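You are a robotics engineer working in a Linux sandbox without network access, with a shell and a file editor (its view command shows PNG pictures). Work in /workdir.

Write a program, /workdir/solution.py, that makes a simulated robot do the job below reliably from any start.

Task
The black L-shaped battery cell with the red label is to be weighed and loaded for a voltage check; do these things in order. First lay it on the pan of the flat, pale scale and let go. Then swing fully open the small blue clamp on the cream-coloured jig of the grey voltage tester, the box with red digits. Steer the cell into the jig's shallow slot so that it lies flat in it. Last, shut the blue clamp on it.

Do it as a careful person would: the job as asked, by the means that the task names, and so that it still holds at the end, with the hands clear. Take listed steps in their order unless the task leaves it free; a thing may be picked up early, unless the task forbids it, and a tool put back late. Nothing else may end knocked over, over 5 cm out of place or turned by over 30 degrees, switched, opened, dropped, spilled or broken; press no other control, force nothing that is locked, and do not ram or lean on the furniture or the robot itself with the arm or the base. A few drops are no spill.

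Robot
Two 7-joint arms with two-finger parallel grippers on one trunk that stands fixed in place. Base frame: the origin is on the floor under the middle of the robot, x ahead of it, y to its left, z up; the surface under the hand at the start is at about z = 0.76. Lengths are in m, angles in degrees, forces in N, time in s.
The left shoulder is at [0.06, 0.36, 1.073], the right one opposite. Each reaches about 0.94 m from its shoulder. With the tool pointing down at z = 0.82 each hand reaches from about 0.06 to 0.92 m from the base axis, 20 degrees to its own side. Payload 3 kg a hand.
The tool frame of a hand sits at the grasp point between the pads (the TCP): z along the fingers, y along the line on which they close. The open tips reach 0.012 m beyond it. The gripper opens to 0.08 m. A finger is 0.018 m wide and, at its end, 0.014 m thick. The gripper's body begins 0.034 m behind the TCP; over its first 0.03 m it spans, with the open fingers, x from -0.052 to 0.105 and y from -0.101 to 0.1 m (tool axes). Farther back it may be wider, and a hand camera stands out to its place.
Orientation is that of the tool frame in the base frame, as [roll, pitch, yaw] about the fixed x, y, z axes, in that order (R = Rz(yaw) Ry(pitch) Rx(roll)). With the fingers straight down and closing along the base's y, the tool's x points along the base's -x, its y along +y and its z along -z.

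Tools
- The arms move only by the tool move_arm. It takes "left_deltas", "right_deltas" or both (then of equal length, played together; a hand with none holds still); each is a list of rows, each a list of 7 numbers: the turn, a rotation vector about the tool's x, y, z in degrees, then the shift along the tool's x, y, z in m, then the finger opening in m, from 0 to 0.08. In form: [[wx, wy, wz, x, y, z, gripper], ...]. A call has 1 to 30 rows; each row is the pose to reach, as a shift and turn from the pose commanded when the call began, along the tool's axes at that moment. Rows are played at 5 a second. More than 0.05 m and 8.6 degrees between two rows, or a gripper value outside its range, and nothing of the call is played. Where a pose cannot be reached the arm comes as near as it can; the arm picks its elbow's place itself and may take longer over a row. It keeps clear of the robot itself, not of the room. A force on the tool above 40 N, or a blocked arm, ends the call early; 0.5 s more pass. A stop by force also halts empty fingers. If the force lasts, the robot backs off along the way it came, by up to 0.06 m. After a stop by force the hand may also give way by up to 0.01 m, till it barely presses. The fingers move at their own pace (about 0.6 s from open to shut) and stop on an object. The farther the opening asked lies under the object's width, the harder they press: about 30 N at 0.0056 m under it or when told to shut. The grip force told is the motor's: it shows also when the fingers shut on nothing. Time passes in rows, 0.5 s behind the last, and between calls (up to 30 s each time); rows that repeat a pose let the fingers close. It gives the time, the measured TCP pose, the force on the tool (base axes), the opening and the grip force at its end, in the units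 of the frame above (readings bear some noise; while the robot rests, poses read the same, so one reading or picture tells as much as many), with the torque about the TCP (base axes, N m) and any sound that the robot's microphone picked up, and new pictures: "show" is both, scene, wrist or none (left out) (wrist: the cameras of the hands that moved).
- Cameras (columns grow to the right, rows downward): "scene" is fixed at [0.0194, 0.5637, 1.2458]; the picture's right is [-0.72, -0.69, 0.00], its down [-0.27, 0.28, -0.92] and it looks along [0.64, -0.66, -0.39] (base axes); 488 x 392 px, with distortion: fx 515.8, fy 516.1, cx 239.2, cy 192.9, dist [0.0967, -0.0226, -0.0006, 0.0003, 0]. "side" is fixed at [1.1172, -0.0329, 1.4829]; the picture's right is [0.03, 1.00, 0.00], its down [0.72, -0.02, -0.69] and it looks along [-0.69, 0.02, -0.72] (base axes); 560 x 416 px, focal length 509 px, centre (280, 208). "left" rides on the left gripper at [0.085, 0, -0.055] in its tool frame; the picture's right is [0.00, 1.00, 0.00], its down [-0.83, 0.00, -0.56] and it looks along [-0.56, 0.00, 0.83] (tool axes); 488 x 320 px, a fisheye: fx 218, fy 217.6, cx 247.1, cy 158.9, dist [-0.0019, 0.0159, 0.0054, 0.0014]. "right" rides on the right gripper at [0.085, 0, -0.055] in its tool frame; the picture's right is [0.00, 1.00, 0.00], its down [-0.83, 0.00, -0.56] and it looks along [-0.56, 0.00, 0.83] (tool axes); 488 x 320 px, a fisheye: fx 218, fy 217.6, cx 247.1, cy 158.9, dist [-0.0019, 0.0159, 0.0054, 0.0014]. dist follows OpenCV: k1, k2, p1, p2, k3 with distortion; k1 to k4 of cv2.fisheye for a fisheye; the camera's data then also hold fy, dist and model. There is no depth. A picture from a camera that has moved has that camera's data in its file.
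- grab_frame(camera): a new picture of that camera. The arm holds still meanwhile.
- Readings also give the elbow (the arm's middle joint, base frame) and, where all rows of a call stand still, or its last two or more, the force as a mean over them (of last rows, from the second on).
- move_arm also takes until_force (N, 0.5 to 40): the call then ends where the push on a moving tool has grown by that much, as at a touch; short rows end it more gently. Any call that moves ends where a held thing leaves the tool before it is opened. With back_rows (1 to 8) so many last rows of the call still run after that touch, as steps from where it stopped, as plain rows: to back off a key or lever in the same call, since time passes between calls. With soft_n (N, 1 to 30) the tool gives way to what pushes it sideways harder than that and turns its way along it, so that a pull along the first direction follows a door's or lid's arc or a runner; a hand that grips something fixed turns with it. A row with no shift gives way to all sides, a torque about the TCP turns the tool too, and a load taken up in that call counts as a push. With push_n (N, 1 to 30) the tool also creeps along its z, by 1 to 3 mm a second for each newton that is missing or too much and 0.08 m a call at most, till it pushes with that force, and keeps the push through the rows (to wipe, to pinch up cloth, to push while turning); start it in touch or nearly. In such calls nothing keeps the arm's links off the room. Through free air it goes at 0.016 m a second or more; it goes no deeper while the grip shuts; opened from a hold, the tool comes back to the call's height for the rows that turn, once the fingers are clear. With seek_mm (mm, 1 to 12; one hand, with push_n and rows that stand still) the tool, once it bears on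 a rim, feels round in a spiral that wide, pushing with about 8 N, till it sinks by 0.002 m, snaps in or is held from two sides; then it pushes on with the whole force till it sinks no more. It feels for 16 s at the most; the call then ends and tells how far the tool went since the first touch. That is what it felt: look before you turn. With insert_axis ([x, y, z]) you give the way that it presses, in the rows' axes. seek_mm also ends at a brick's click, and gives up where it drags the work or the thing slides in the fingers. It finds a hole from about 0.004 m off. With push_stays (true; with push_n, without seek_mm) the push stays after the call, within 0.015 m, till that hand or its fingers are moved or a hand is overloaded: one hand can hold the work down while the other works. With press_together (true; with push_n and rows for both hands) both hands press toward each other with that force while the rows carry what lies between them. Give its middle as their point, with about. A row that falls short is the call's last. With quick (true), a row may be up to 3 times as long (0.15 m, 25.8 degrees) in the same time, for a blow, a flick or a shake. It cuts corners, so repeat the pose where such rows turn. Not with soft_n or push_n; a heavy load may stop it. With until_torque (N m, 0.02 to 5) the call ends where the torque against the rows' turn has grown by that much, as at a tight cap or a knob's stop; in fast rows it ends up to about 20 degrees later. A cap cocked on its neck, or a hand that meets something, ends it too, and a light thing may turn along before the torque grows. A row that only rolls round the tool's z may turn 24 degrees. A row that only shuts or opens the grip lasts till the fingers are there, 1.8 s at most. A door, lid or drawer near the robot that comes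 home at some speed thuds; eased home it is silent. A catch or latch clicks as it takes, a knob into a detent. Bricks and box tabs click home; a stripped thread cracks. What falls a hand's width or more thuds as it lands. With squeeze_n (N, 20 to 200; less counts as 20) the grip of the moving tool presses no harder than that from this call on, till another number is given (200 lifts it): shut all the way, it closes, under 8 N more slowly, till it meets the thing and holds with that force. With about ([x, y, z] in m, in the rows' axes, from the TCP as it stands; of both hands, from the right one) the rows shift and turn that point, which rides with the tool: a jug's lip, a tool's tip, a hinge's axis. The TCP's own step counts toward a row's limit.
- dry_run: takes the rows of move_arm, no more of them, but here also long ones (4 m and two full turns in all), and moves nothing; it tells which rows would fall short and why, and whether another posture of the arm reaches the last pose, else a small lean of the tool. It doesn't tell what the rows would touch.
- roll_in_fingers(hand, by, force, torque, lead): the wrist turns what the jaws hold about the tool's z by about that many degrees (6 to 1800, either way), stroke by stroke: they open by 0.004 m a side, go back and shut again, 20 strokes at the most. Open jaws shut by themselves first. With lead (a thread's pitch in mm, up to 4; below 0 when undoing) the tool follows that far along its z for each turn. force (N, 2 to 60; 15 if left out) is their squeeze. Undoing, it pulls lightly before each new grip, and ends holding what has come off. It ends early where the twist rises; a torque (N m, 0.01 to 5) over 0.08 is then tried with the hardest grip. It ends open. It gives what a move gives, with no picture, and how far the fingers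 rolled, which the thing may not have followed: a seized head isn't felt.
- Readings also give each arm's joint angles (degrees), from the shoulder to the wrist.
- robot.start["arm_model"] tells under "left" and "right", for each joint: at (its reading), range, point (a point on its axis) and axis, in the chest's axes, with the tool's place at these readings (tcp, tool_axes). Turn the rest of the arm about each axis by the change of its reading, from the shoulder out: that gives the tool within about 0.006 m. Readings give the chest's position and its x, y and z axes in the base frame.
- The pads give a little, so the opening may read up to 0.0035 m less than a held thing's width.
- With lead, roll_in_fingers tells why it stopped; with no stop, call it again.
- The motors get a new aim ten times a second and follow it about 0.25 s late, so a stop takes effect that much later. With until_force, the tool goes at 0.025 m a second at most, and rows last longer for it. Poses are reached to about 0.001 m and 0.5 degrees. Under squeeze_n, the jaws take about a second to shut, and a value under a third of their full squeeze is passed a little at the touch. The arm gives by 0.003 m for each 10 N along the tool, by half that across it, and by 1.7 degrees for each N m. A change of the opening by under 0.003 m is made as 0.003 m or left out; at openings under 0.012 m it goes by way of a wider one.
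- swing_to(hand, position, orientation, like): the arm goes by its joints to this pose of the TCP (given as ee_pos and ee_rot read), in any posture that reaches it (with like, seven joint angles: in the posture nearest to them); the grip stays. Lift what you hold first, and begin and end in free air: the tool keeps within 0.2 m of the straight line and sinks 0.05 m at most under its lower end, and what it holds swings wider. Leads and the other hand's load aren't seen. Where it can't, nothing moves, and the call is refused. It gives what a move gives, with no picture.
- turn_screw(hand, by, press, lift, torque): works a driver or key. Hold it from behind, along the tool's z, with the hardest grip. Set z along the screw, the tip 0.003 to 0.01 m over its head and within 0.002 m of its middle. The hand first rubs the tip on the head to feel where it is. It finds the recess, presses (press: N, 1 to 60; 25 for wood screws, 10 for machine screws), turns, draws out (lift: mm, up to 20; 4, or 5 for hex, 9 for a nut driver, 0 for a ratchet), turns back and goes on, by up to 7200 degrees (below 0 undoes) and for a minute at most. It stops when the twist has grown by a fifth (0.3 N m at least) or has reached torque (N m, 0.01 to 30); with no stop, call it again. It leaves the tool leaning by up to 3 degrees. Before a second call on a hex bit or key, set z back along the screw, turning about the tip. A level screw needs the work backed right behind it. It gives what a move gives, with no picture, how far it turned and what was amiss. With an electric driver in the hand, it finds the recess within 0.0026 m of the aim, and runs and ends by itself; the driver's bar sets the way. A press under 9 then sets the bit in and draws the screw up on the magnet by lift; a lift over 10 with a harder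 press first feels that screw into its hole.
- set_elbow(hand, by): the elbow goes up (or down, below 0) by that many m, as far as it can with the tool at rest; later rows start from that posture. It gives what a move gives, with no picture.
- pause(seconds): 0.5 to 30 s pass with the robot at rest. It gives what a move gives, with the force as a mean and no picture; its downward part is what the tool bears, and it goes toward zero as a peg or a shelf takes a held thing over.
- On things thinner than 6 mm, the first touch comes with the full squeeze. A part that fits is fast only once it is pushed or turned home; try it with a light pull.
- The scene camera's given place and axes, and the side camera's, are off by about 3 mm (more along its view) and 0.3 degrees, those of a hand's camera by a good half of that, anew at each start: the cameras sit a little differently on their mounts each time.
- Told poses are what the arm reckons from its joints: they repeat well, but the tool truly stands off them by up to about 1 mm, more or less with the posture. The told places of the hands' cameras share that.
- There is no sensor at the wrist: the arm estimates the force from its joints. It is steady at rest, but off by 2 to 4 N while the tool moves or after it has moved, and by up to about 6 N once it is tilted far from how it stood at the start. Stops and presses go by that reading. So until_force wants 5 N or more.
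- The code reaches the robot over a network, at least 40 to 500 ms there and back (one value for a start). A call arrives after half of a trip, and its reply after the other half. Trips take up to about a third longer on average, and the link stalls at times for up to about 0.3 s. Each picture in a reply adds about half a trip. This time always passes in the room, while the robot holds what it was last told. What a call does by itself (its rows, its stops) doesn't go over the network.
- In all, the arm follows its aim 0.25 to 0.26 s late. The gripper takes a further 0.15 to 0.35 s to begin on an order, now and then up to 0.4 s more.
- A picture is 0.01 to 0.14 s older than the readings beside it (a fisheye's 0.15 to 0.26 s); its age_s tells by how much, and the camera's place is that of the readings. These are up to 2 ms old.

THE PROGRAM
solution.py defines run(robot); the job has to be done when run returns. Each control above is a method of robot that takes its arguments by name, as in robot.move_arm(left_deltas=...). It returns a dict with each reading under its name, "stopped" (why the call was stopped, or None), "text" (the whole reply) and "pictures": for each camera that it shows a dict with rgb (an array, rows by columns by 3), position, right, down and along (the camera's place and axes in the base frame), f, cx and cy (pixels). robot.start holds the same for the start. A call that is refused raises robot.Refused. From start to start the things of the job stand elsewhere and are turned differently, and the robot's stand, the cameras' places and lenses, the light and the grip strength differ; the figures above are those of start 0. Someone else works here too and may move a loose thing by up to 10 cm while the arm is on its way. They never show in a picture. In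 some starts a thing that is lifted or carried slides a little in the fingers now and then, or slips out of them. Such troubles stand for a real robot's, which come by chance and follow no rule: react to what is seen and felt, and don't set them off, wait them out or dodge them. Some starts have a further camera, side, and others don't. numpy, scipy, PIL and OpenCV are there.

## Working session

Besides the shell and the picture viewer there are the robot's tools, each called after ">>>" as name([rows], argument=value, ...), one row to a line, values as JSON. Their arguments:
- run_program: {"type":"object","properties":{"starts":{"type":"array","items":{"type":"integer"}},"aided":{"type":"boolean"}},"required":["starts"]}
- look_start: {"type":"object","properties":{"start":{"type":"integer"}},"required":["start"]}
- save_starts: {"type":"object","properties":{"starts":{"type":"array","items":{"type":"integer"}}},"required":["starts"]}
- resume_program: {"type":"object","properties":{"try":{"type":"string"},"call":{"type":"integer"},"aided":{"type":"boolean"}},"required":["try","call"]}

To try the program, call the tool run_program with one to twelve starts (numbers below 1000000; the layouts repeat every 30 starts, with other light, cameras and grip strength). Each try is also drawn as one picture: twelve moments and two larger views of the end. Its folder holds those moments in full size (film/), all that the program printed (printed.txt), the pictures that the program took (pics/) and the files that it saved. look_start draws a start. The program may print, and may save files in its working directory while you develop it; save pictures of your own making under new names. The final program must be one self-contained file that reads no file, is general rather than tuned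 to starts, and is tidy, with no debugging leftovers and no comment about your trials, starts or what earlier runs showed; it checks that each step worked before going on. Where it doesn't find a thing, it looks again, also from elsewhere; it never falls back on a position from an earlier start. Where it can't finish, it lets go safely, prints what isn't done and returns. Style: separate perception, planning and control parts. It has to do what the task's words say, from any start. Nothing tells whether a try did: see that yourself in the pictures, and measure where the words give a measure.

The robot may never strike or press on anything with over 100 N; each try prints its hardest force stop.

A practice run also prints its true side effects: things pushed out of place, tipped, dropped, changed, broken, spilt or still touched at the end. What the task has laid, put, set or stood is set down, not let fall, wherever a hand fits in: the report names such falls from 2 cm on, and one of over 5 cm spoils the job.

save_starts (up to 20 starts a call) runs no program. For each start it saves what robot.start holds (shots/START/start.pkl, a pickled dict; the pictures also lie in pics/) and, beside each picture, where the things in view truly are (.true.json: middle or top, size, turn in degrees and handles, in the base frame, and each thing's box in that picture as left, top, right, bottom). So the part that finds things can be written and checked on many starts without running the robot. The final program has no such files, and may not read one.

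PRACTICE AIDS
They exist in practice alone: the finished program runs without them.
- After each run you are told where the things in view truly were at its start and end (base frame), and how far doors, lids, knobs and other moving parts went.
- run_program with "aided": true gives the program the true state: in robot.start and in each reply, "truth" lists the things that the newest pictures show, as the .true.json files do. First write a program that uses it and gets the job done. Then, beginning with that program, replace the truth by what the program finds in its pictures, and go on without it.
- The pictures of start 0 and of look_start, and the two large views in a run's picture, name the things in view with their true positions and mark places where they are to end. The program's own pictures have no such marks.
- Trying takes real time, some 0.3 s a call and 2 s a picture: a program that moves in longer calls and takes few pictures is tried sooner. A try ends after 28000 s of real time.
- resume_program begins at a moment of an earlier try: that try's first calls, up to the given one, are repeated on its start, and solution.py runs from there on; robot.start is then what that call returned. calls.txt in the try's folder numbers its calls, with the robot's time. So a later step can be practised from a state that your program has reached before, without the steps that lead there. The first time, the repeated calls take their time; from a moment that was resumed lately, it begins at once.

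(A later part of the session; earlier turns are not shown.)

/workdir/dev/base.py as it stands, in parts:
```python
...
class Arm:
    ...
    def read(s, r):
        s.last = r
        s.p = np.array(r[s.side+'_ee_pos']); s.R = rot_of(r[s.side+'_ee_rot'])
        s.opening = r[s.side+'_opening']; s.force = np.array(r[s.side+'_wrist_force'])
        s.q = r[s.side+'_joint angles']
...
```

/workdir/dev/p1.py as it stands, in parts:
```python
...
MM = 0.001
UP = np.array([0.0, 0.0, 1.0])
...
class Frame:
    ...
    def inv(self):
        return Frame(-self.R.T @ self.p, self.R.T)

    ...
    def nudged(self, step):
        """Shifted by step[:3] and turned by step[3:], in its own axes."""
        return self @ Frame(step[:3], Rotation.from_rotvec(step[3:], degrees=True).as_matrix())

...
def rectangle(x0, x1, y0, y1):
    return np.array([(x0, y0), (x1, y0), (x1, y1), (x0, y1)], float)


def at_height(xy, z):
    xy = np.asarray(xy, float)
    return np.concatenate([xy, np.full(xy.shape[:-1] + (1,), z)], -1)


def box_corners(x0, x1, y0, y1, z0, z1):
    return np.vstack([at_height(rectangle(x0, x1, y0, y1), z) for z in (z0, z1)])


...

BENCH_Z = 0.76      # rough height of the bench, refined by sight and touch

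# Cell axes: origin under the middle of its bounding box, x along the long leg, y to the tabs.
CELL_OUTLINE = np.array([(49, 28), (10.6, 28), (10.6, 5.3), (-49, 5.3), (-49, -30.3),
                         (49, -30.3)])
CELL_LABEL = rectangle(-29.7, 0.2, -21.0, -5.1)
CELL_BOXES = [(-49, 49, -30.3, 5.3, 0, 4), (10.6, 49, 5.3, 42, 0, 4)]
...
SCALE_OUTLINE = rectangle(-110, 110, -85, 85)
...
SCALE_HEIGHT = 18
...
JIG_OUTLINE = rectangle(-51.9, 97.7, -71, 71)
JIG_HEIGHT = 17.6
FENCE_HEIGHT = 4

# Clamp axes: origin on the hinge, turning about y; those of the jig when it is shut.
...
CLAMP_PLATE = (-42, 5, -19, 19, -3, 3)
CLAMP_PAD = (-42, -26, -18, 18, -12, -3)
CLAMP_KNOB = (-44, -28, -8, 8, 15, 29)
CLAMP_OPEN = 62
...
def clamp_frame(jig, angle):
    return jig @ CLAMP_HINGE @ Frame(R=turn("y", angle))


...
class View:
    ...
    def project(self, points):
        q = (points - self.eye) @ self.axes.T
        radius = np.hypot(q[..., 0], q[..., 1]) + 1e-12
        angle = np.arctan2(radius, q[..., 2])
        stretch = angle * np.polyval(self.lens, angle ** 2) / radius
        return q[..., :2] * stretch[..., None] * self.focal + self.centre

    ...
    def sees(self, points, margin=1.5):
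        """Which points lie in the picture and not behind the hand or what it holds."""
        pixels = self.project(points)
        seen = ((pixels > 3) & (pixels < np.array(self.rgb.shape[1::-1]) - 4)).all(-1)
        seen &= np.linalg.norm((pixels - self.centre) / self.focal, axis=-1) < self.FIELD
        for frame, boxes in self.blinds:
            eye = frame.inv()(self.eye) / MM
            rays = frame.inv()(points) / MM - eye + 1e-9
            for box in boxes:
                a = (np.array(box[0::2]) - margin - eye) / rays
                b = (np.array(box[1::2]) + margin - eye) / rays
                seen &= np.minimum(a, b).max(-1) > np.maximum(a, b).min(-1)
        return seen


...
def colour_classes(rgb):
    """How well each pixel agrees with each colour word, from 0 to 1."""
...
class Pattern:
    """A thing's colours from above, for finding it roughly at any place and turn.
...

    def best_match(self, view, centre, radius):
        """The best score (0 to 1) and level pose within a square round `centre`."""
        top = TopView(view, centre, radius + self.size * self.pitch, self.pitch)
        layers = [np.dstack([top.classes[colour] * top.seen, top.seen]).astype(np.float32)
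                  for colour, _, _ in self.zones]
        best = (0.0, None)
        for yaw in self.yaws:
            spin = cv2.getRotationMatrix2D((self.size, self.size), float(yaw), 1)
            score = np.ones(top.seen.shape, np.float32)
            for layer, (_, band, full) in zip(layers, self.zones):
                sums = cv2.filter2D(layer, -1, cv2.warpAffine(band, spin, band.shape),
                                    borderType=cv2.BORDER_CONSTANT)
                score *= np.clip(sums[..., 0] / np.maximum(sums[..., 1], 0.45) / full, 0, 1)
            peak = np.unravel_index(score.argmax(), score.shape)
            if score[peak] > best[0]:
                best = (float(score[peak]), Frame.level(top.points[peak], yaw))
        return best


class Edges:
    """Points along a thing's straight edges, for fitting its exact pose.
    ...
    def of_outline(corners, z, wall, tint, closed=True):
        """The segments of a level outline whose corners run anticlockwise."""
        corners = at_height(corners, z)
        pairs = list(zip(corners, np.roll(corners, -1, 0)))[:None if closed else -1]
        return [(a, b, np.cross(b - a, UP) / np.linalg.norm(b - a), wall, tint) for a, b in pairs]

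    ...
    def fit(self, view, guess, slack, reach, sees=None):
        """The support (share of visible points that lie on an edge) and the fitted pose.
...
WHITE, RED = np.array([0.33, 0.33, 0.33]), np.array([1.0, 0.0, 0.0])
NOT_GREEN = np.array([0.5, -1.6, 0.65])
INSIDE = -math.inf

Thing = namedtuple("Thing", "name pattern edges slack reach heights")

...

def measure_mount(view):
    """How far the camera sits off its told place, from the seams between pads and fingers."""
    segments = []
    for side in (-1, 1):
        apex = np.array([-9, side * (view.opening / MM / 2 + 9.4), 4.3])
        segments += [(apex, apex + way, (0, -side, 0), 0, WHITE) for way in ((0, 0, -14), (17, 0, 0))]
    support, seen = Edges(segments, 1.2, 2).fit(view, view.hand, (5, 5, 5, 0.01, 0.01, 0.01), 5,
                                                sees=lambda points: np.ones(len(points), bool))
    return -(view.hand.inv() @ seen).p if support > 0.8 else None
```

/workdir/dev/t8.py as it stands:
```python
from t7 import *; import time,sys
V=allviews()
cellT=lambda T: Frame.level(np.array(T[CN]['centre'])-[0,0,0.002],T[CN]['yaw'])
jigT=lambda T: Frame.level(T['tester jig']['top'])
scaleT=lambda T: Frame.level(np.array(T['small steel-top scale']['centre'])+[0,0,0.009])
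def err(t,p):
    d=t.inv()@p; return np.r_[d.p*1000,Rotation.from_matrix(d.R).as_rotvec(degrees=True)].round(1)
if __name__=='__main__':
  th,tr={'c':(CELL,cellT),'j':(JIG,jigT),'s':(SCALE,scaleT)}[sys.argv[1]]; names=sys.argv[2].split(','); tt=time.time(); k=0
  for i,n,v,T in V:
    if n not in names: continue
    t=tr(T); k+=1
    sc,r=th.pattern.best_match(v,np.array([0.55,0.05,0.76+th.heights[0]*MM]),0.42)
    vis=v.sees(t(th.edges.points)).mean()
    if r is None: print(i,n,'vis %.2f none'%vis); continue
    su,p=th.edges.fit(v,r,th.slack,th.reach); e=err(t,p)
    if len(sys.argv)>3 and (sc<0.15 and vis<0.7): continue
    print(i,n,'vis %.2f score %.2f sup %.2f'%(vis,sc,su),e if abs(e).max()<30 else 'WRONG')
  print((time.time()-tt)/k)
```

View /workdir/v/a.png

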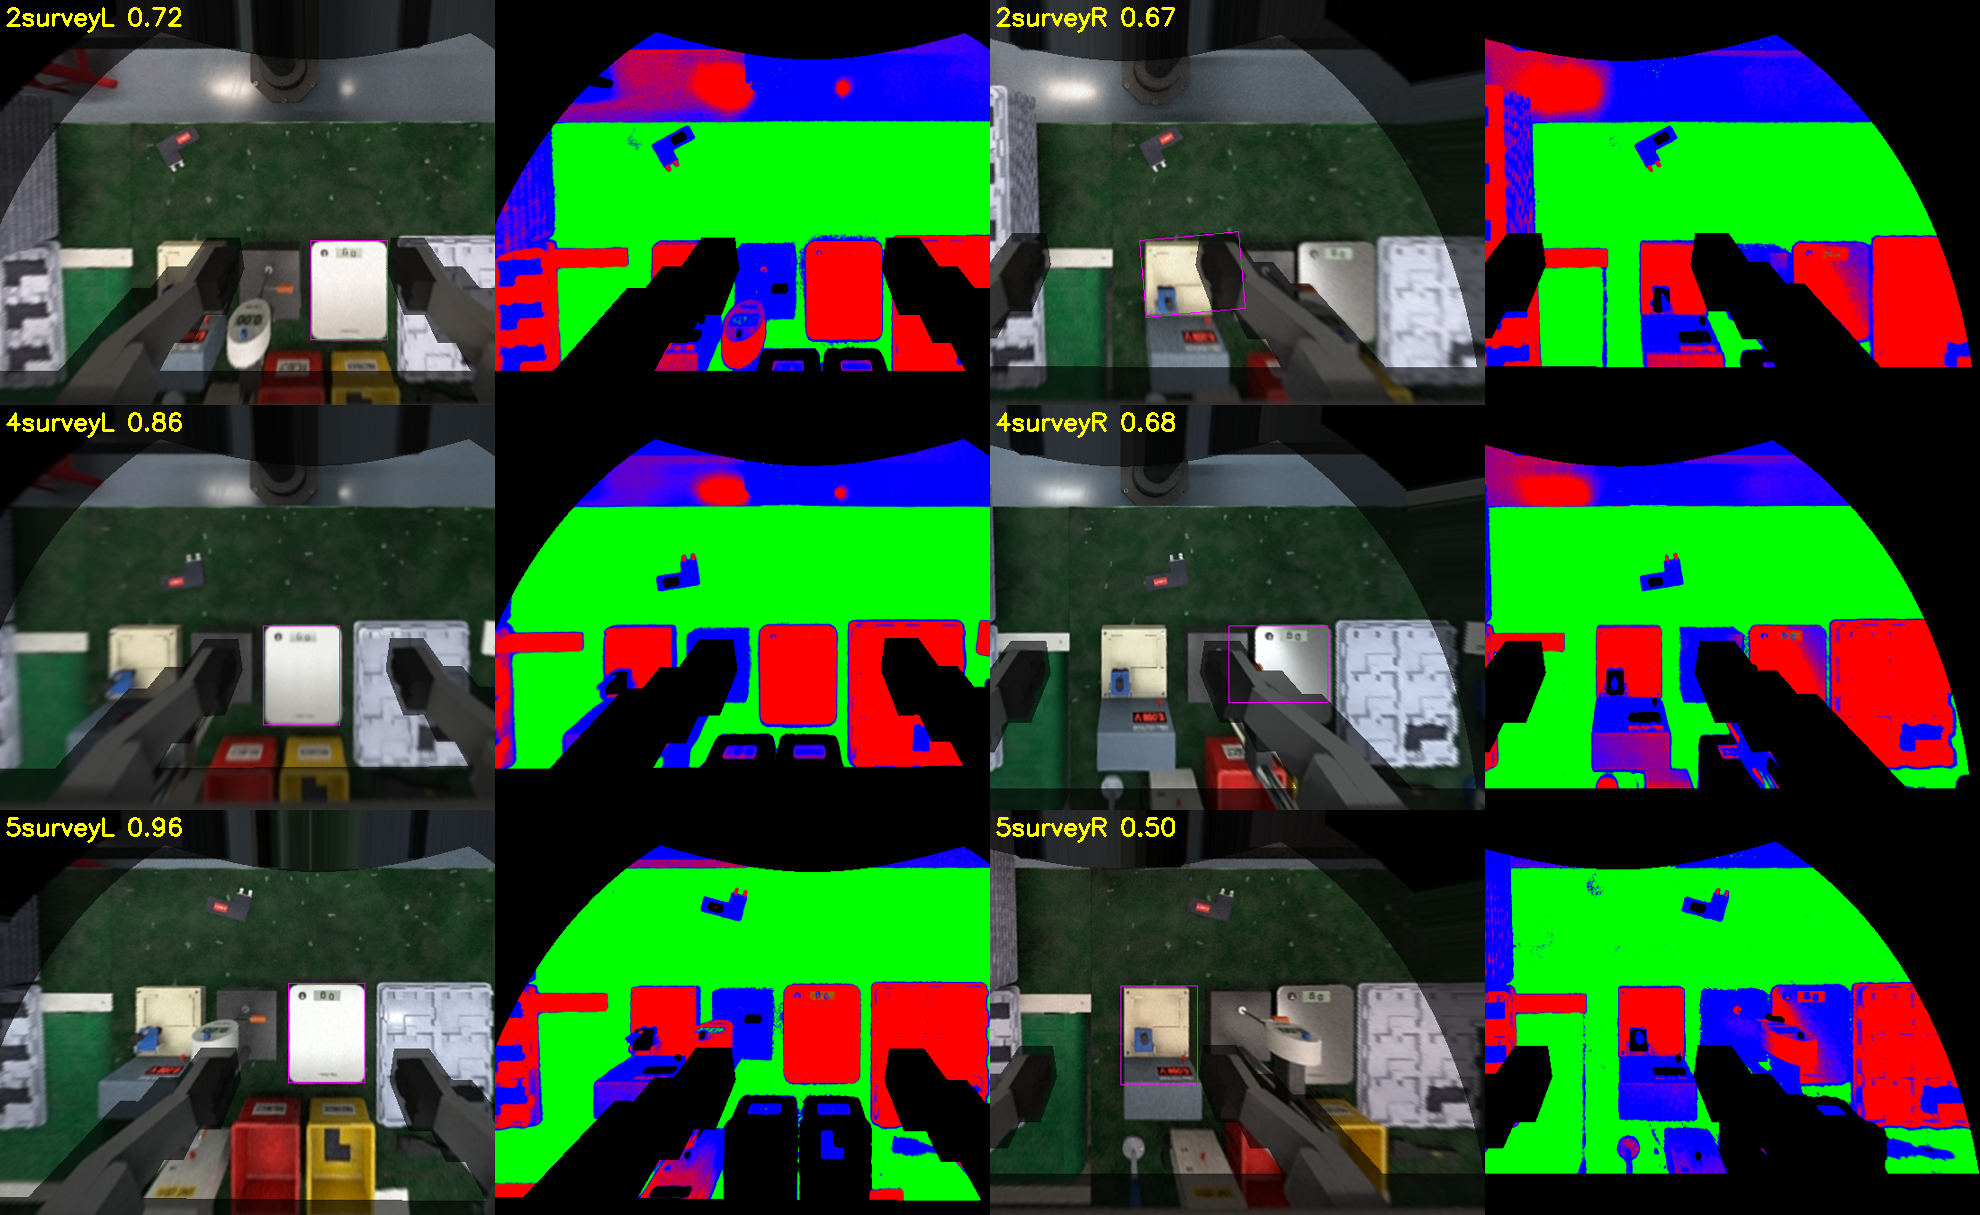

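```bash
cd /workdir; python3 - <<'E'
s=open('dev/p1.py').read()
s=s.replace('''    def best_match(self, view, centre, radius):
        """The best score (0 to 1) and level pose within a square round `centre`."""
''','''    def best_match(self, view, centre, radius, in_sight):
        """The best score (0 to 1) and level pose within a square round `centre`.

        A zone loses score when less than the share `in_sight` of it can be seen.
        """
''').replace("np.maximum(sums[..., 1], 0.45)","np.maximum(sums[..., 1], in_sight)")
s=s.replace('''                seen &= np.minimum(a, b).max(-1) > np.maximum(a, b).min(-1)
''','''                seen &= np.minimum(a, b).max(-1) > np.maximum(a, b).min(-1).clip(None, 1)
''')
s=s.replace("FENCE_HEIGHT = 4\n","""SLOT_OUTLINE = rectangle(-32, 32, -50.5, 50.5)
FENCE_HEIGHT = 4
FENCE_BOXES = [(-39, -33.5, 26, 50, 0, 2.5), (-39, -33.5, -50, -26, 0, 2.5), (-32, 32, 52, 57, 0, 2.5)]
""")
a=s.index('Thing = namedtuple'); b=s.index('def measure_mount')
s=s[:a]+'''Thing = namedtuple("Thing", "pattern edges slack reach heights")

CELL = Thing(
    Pattern([("red", CELL_LABEL, INSIDE, 0, 0.8), ("dark", CELL_OUTLINE, INSIDE, -2, 0.85),
             ("not dark", CELL_OUTLINE, 2.5, 10, 1)], 3.5, range(0, 360, 8)),
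    Edges(Edges.of_outline(np.roll(CELL_OUTLINE, -1, 0), 2.9, 2.9, NOT_GREEN, closed=False)
          + Edges.of_outline(CELL_LABEL, 3.6, 0, RED), 2.5, 2.5),
    slack=(6, 6, 8, 5, 5, 5), reach=5, heights=(0, SCALE_HEIGHT))

SCALE = Thing(
    Pattern([("pale", SCALE_OUTLINE, INSIDE, -4, 0.7), ("grey", SCALE_OUTLINE, INSIDE, -3, 1),
             ("mat", SCALE_OUTLINE, 3, 14, 0.9)], 5, range(-90, 90, 5)),
    Edges(Edges.of_outline(SCALE_OUTLINE, 0, 0, RED), 6, 22),
    slack=(10, 10, 1, 0.3, 0.3, 5), reach=10, heights=(SCALE_HEIGHT,))

JIG = Thing(
    Pattern([("pale", JIG_OUTLINE, INSIDE, -3, 0.9), ("not pale", JIG_OUTLINE, 4, 18, 1),
             ("blue", rectangle(30, 105, -60, -4), INSIDE, 0, 0.08)], 5, range(0, 360, 6)),
    Edges(Edges.of_outline(np.roll(JIG_OUTLINE, 2, 0), 0, JIG_HEIGHT, RED, closed=False)
          + Edges.of_outline([(JIG_OUTLINE[2, 0], 0), JIG_OUTLINE[2]], 0, 0, RED, closed=False), 3, 3),
    slack=(10, 10, 4, 0.5, 0.5, 5), reach=10, heights=(JIG_HEIGHT,))


def find(thing, views, bench_z, centre=WORK_AREA, radius=0.45):
    """The thing's pose in the view that shows it best, or None."""
    matches = [(*thing.pattern.best_match(view, at_height(centre[:2], bench_z + height * MM),
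                                          radius, 0.85), view)
               for view in views for height in thing.heights]
    fits = [(score, *thing.edges.fit(view, rough, thing.slack, thing.reach))
            for score, rough, view in matches if score > 0.5]
    merit, pose = max([(score * support, pose) for score, support, pose in fits],
                      key=lambda fit: fit[0], default=(0, None))
    return pose if merit > 0.45 else None


def track(thing, view, guess):
    """The exact pose of a thing that is expected at `guess` or near it, or None."""
    fits = [thing.edges.fit(view, guess, thing.slack, thing.reach)]
    if fits[0][0] < 0.85:
        for rise in (-10 * MM, 0, 10 * MM):
            score, rough = thing.pattern.best_match(view, guess.p + UP * rise, 0.12, 0.45)
            if score > 0.3:
                fits.append(thing.edges.fit(view, rough, thing.slack, thing.reach))
    support, pose = max(fits, key=lambda fit: fit[0])
    return pose if support > 0.6 else None


def measure_clamp(view, jig):
    """The clamp's angle: the one at which its drawn blue plate best covers the blue seen."""
    def paint(canvas, angle, box, value):
        pixels = view.project(clamp_frame(jig, angle)(box_corners(*box) * MM))
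        hull = cv2.convexHull(np.round(pixels * 16).astype(np.int32))
        cv2.fillConvexPoly(canvas, hull, value, cv2.LINE_AA, 4)

    angles = np.arange(-4, CLAMP_OPEN + 8)
    sweep = np.zeros(view.rgb.shape[:2], np.uint8)
    for angle in angles:
        paint(sweep, angle, CLAMP_PLATE, 255)
    region = cv2.dilate(sweep, np.ones((7, 7), np.uint8)) > 0
    blue = colour_classes(view.rgb[region])["blue"]
    scores = []
    for angle in angles:
        canvas = np.zeros_like(sweep)
        above = clamp_frame(jig, angle).inv()(view.eye)[2] > 0
        paint(canvas, angle, CLAMP_PLATE, 255)
        paint(canvas, angle, CLAMP_KNOB if above else CLAMP_PAD, 0)
        drawn = canvas[region] / 255
        scores.append(drawn @ blue / math.sqrt((drawn @ drawn) * (blue @ blue) + 1e-9))
    return float(angles[np.argmax(scores)]) if max(scores) > 0.5 else None


'''+s[b:]
s=s.replace("# Cell axes:","WORK_AREA = np.array([0.55, 0.05])\n\n# Cell axes:").replace("by sight and touch\n\nWORK","by sight and touch\nWORK")
open('dev/p1.py','w').write(s)
E
cat > dev/t10.py <<'E'
from t8 import *
import p1
if sys.argv[1]=='clamp':
  for i,n,v,T in V:
    if n in('jig0','jigmid','jigopen','loaded','done'):
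        j=track(JIG,v,jigT(T).nudged(np.r_[np.random.randn(3)*0.003,0,0,np.random.randn()]))
        print(f"{i} {n} {T['blue tester clamp']['now']} -> {measure_clamp(v,j)}",end=' | ' if n!='done' else '\n')
else:
  out={}
  for i,n,v,T in V:
    if n in('Afront','Aover','onpan','Babove','Bnear'):
        t=scaleT(T)
        if n in('Afront','Aover'): v.blinds.append((cellT(T),CELL_BOXES))
        su,p=SCALE.edges.fit(v,t.nudged(np.r_[np.random.randn(2)*0.003,0,0,0,np.random.randn()]),SCALE.slack,10)
        sc,r=SCALE.pattern.best_match(v,t.p,0.12,0.45)
        out.setdefault(n,[]).append(np.r_[su,sc,err(t,p),err(t,r)[[0,1,5]]])
  for n,a in out.items(): print(n); print(np.array(a).mean(0),np.array(a).min(0),np.array(a).max(0),sep='\n')
E
python3 dev/t10.py clamp > /tmp/a.txt & python3 dev/t10.py s; wait; cat /tmp/a.txt
```

```text
Afront
[  0.88   0.68   0.26  -0.1   -1.34   0.22   0.09  -0.56 -26.82   0.91   0.  ]
[  0.53   0.48  -2.3   -1.8   -2.5   -0.1   -0.2   -3.6  -30.     0.     0.  ]
[ 1.    0.81  1.6   7.    0.5   0.4   0.2   0.2  -5.    5.    0.  ]
Aover
[ 0.83  0.93 -0.12 -1.17 -1.89  0.09 -0.01 -0.03  0.45 -0.45  0.  ]
[ 0.66  0.73 -1.1  -2.5  -2.4   0.   -0.1  -0.5   0.   -5.    0.  ]
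[ 1.   1.   2.7  0.9 -1.1  0.2  0.1  0.2  5.   0.   0. ]
onpan
[ 1.    0.97 -0.73 -1.44 -3.41  0.32  0.03  0.14 -0.45  3.18  0.  ]
[ 1.    0.94 -2.   -3.   -4.5   0.2  -0.   -0.   -5.    0.    0.  ]
[ 1.    0.98  0.6  -0.3  -2.9   0.4   0.1   0.3   0.    5.    0.  ]
Babove
[ 0.99  0.89 -0.24 -0.75 -2.82  0.11 -0.06  0.02 -1.56  0.31  0.  ]
[  0.95   0.69  -1.3   -2.5   -3.6   -0.7   -0.3   -0.2   -5.   -10.     0.  ]
[ 1.    0.98  1.2   1.5  -1.6   0.5   0.1   0.3   0.    5.    0.  ]
Bnear
[  0.67   0.61  -0.18  -0.64  -1.54   0.14   0.01  -0.    -7.81  -2.81 -10.31]
[  0.     0.32  -2.4   -2.3   -3.3   -0.2   -0.3   -1.   -25.   -25.   -90.  ]
[1.   0.88 2.   2.7  0.   0.3  0.2  1.4  0.   5.   5.  ]
1 jig0 -0.0 -> 2.0 | 1 jigmid 61.7 -> 59.0 | 1 jigopen 61.9 -> 59.0 | 1 loaded 61.9 -> 55.0 | 1 done 0.8 -> 0.0
2 jig0 -0.0 -> 1.0 | 2 jigmid -0.0 -> 1.0 | 2 jigopen 61.9 -> 59.0 | 2 loaded 61.9 -> 59.0 | 2 done 0.8 -> 0.0
3 jig0 -0.0 -> 0.0 | 3 jigmid 61.7 -> 58.0 | 3 jigopen 61.9 -> 58.0 | 3 loaded 61.7 -> 58.0 | 3 done -0.0 -> -1.0
4 jig0 -0.0 -> 1.0 | 4 jigmid -0.0 -> 1.0 | 4 jigopen 61.9 -> 59.0 | 4 loaded 61.9 -> 59.0 | 4 done 0.8 -> 0.0
5 jig0 -0.0 -> 1.0 | 5 jigmid -0.0 -> 1.0 | 5 jigopen 61.9 -> 59.0 | 5 loaded 61.9 -> 59.0 | 5 done 0.8 -> 1.0
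7 jig0 -0.0 -> 2.0 | 7 jigmid -0.0 -> 1.0 | 7 jigopen 61.9 -> 59.0 | 7 loaded 61.9 -> 59.0 | 7 done 0.8 -> 0.0
8 jig0 -0.0 -> 0.0 | 8 jigmid -0.0 -> 0.0 | 8 jigopen 61.9 -> 59.0 | 8 loaded 61.9 -> 59.0 | 8 done 0.8 -> 0.0
9 jig0 -0.0 -> 1.0 | 9 jigmid -0.0 -> 1.0 | 9 jigopen 61.9 -> 59.0 | 9 loaded 61.9 -> 59.0 | 9 done 0.8 -> 0.0
16 jig0 -0.0 -> 1.0 | 16 jigmid -0.0 -> -4.0 | 16 jigopen 61.9 -> 59.0 | 16 loaded 61.9 -> 58.0 | 16 done 0.8 -> 0.0
18 jig0 -0.0 -> 1.0 | 18 jigmid 61.7 -> 59.0 | 18 jigopen 61.9 -> 59.0 | 18 loaded 61.9 -> 59.0 | 18 done 0.8 -> 0.0
23 jig0 -0.0 -> 1.0 | 23 jigmid -0.0 -> 1.0 | 23 jigopen 61.9 -> 59.0 | 23 loaded 61.9 -> 59.0 | 23 done 0.8 -> 1.0
```

```bash
cd /workdir; cat > dev/t11.py <<'E'
from t8 import *
import p1
D=[]
for i,n,v,T in V:
    if n in('jig0','jigopen','done'):
        j=track(JIG,v,jigT(T)); a=T['blue tester clamp']['now']; c=v.project(clamp_frame(j,30)([-0.02,0,0])).astype(int)
        D.append((v,j,a,c-45,colour_classes(v.rgb[c[1]-45:c[1]+45,c[0]-45:c[0]+45])['blue']))
def score(x):
    tot=[]
    for v,j,a,o,blue in D:
        cv=np.zeros((360,360),np.uint8); F=clamp_frame(j,a)
        for box,val in((x[:6],255),(x[6:12] if a>30 else x[12:],0)):
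            px=(v.project(F(box_corners(*box)*MM))-o+0.5)*4-0.5; cv2.fillConvexPoly(cv,cv2.convexHull(np.round(px*16).astype(np.int32)),val,8,4)
        d=cv2.resize(cv,(90,90),interpolation=cv2.INTER_AREA)/255; tot.append((d*blue).sum()/np.sqrt((d*d).sum()*(blue*blue).sum()))
    return np.mean(tot)
x=np.array(CLAMP_PLATE+CLAMP_PAD+CLAMP_KNOB,float); s=score(x); print(s)
for it in range(6):
    for k in range(18):
        if k in(11,16): continue
        for d in(1,-1):
            y=x.copy(); y[k]+=d; y[11]=y[4]; t=score(y)
            if t>s+2e-4: x,s=y,t; break
print(x,s)
E
python3 dev/t11.py
```

```text
0.8393513896754896
[-43.   3. -18.  19.  -4.   2. -40. -23. -19.  19. -14.  -4. -43. -28.  -7.   9.  15.  31.] 0.9485698755481572
```

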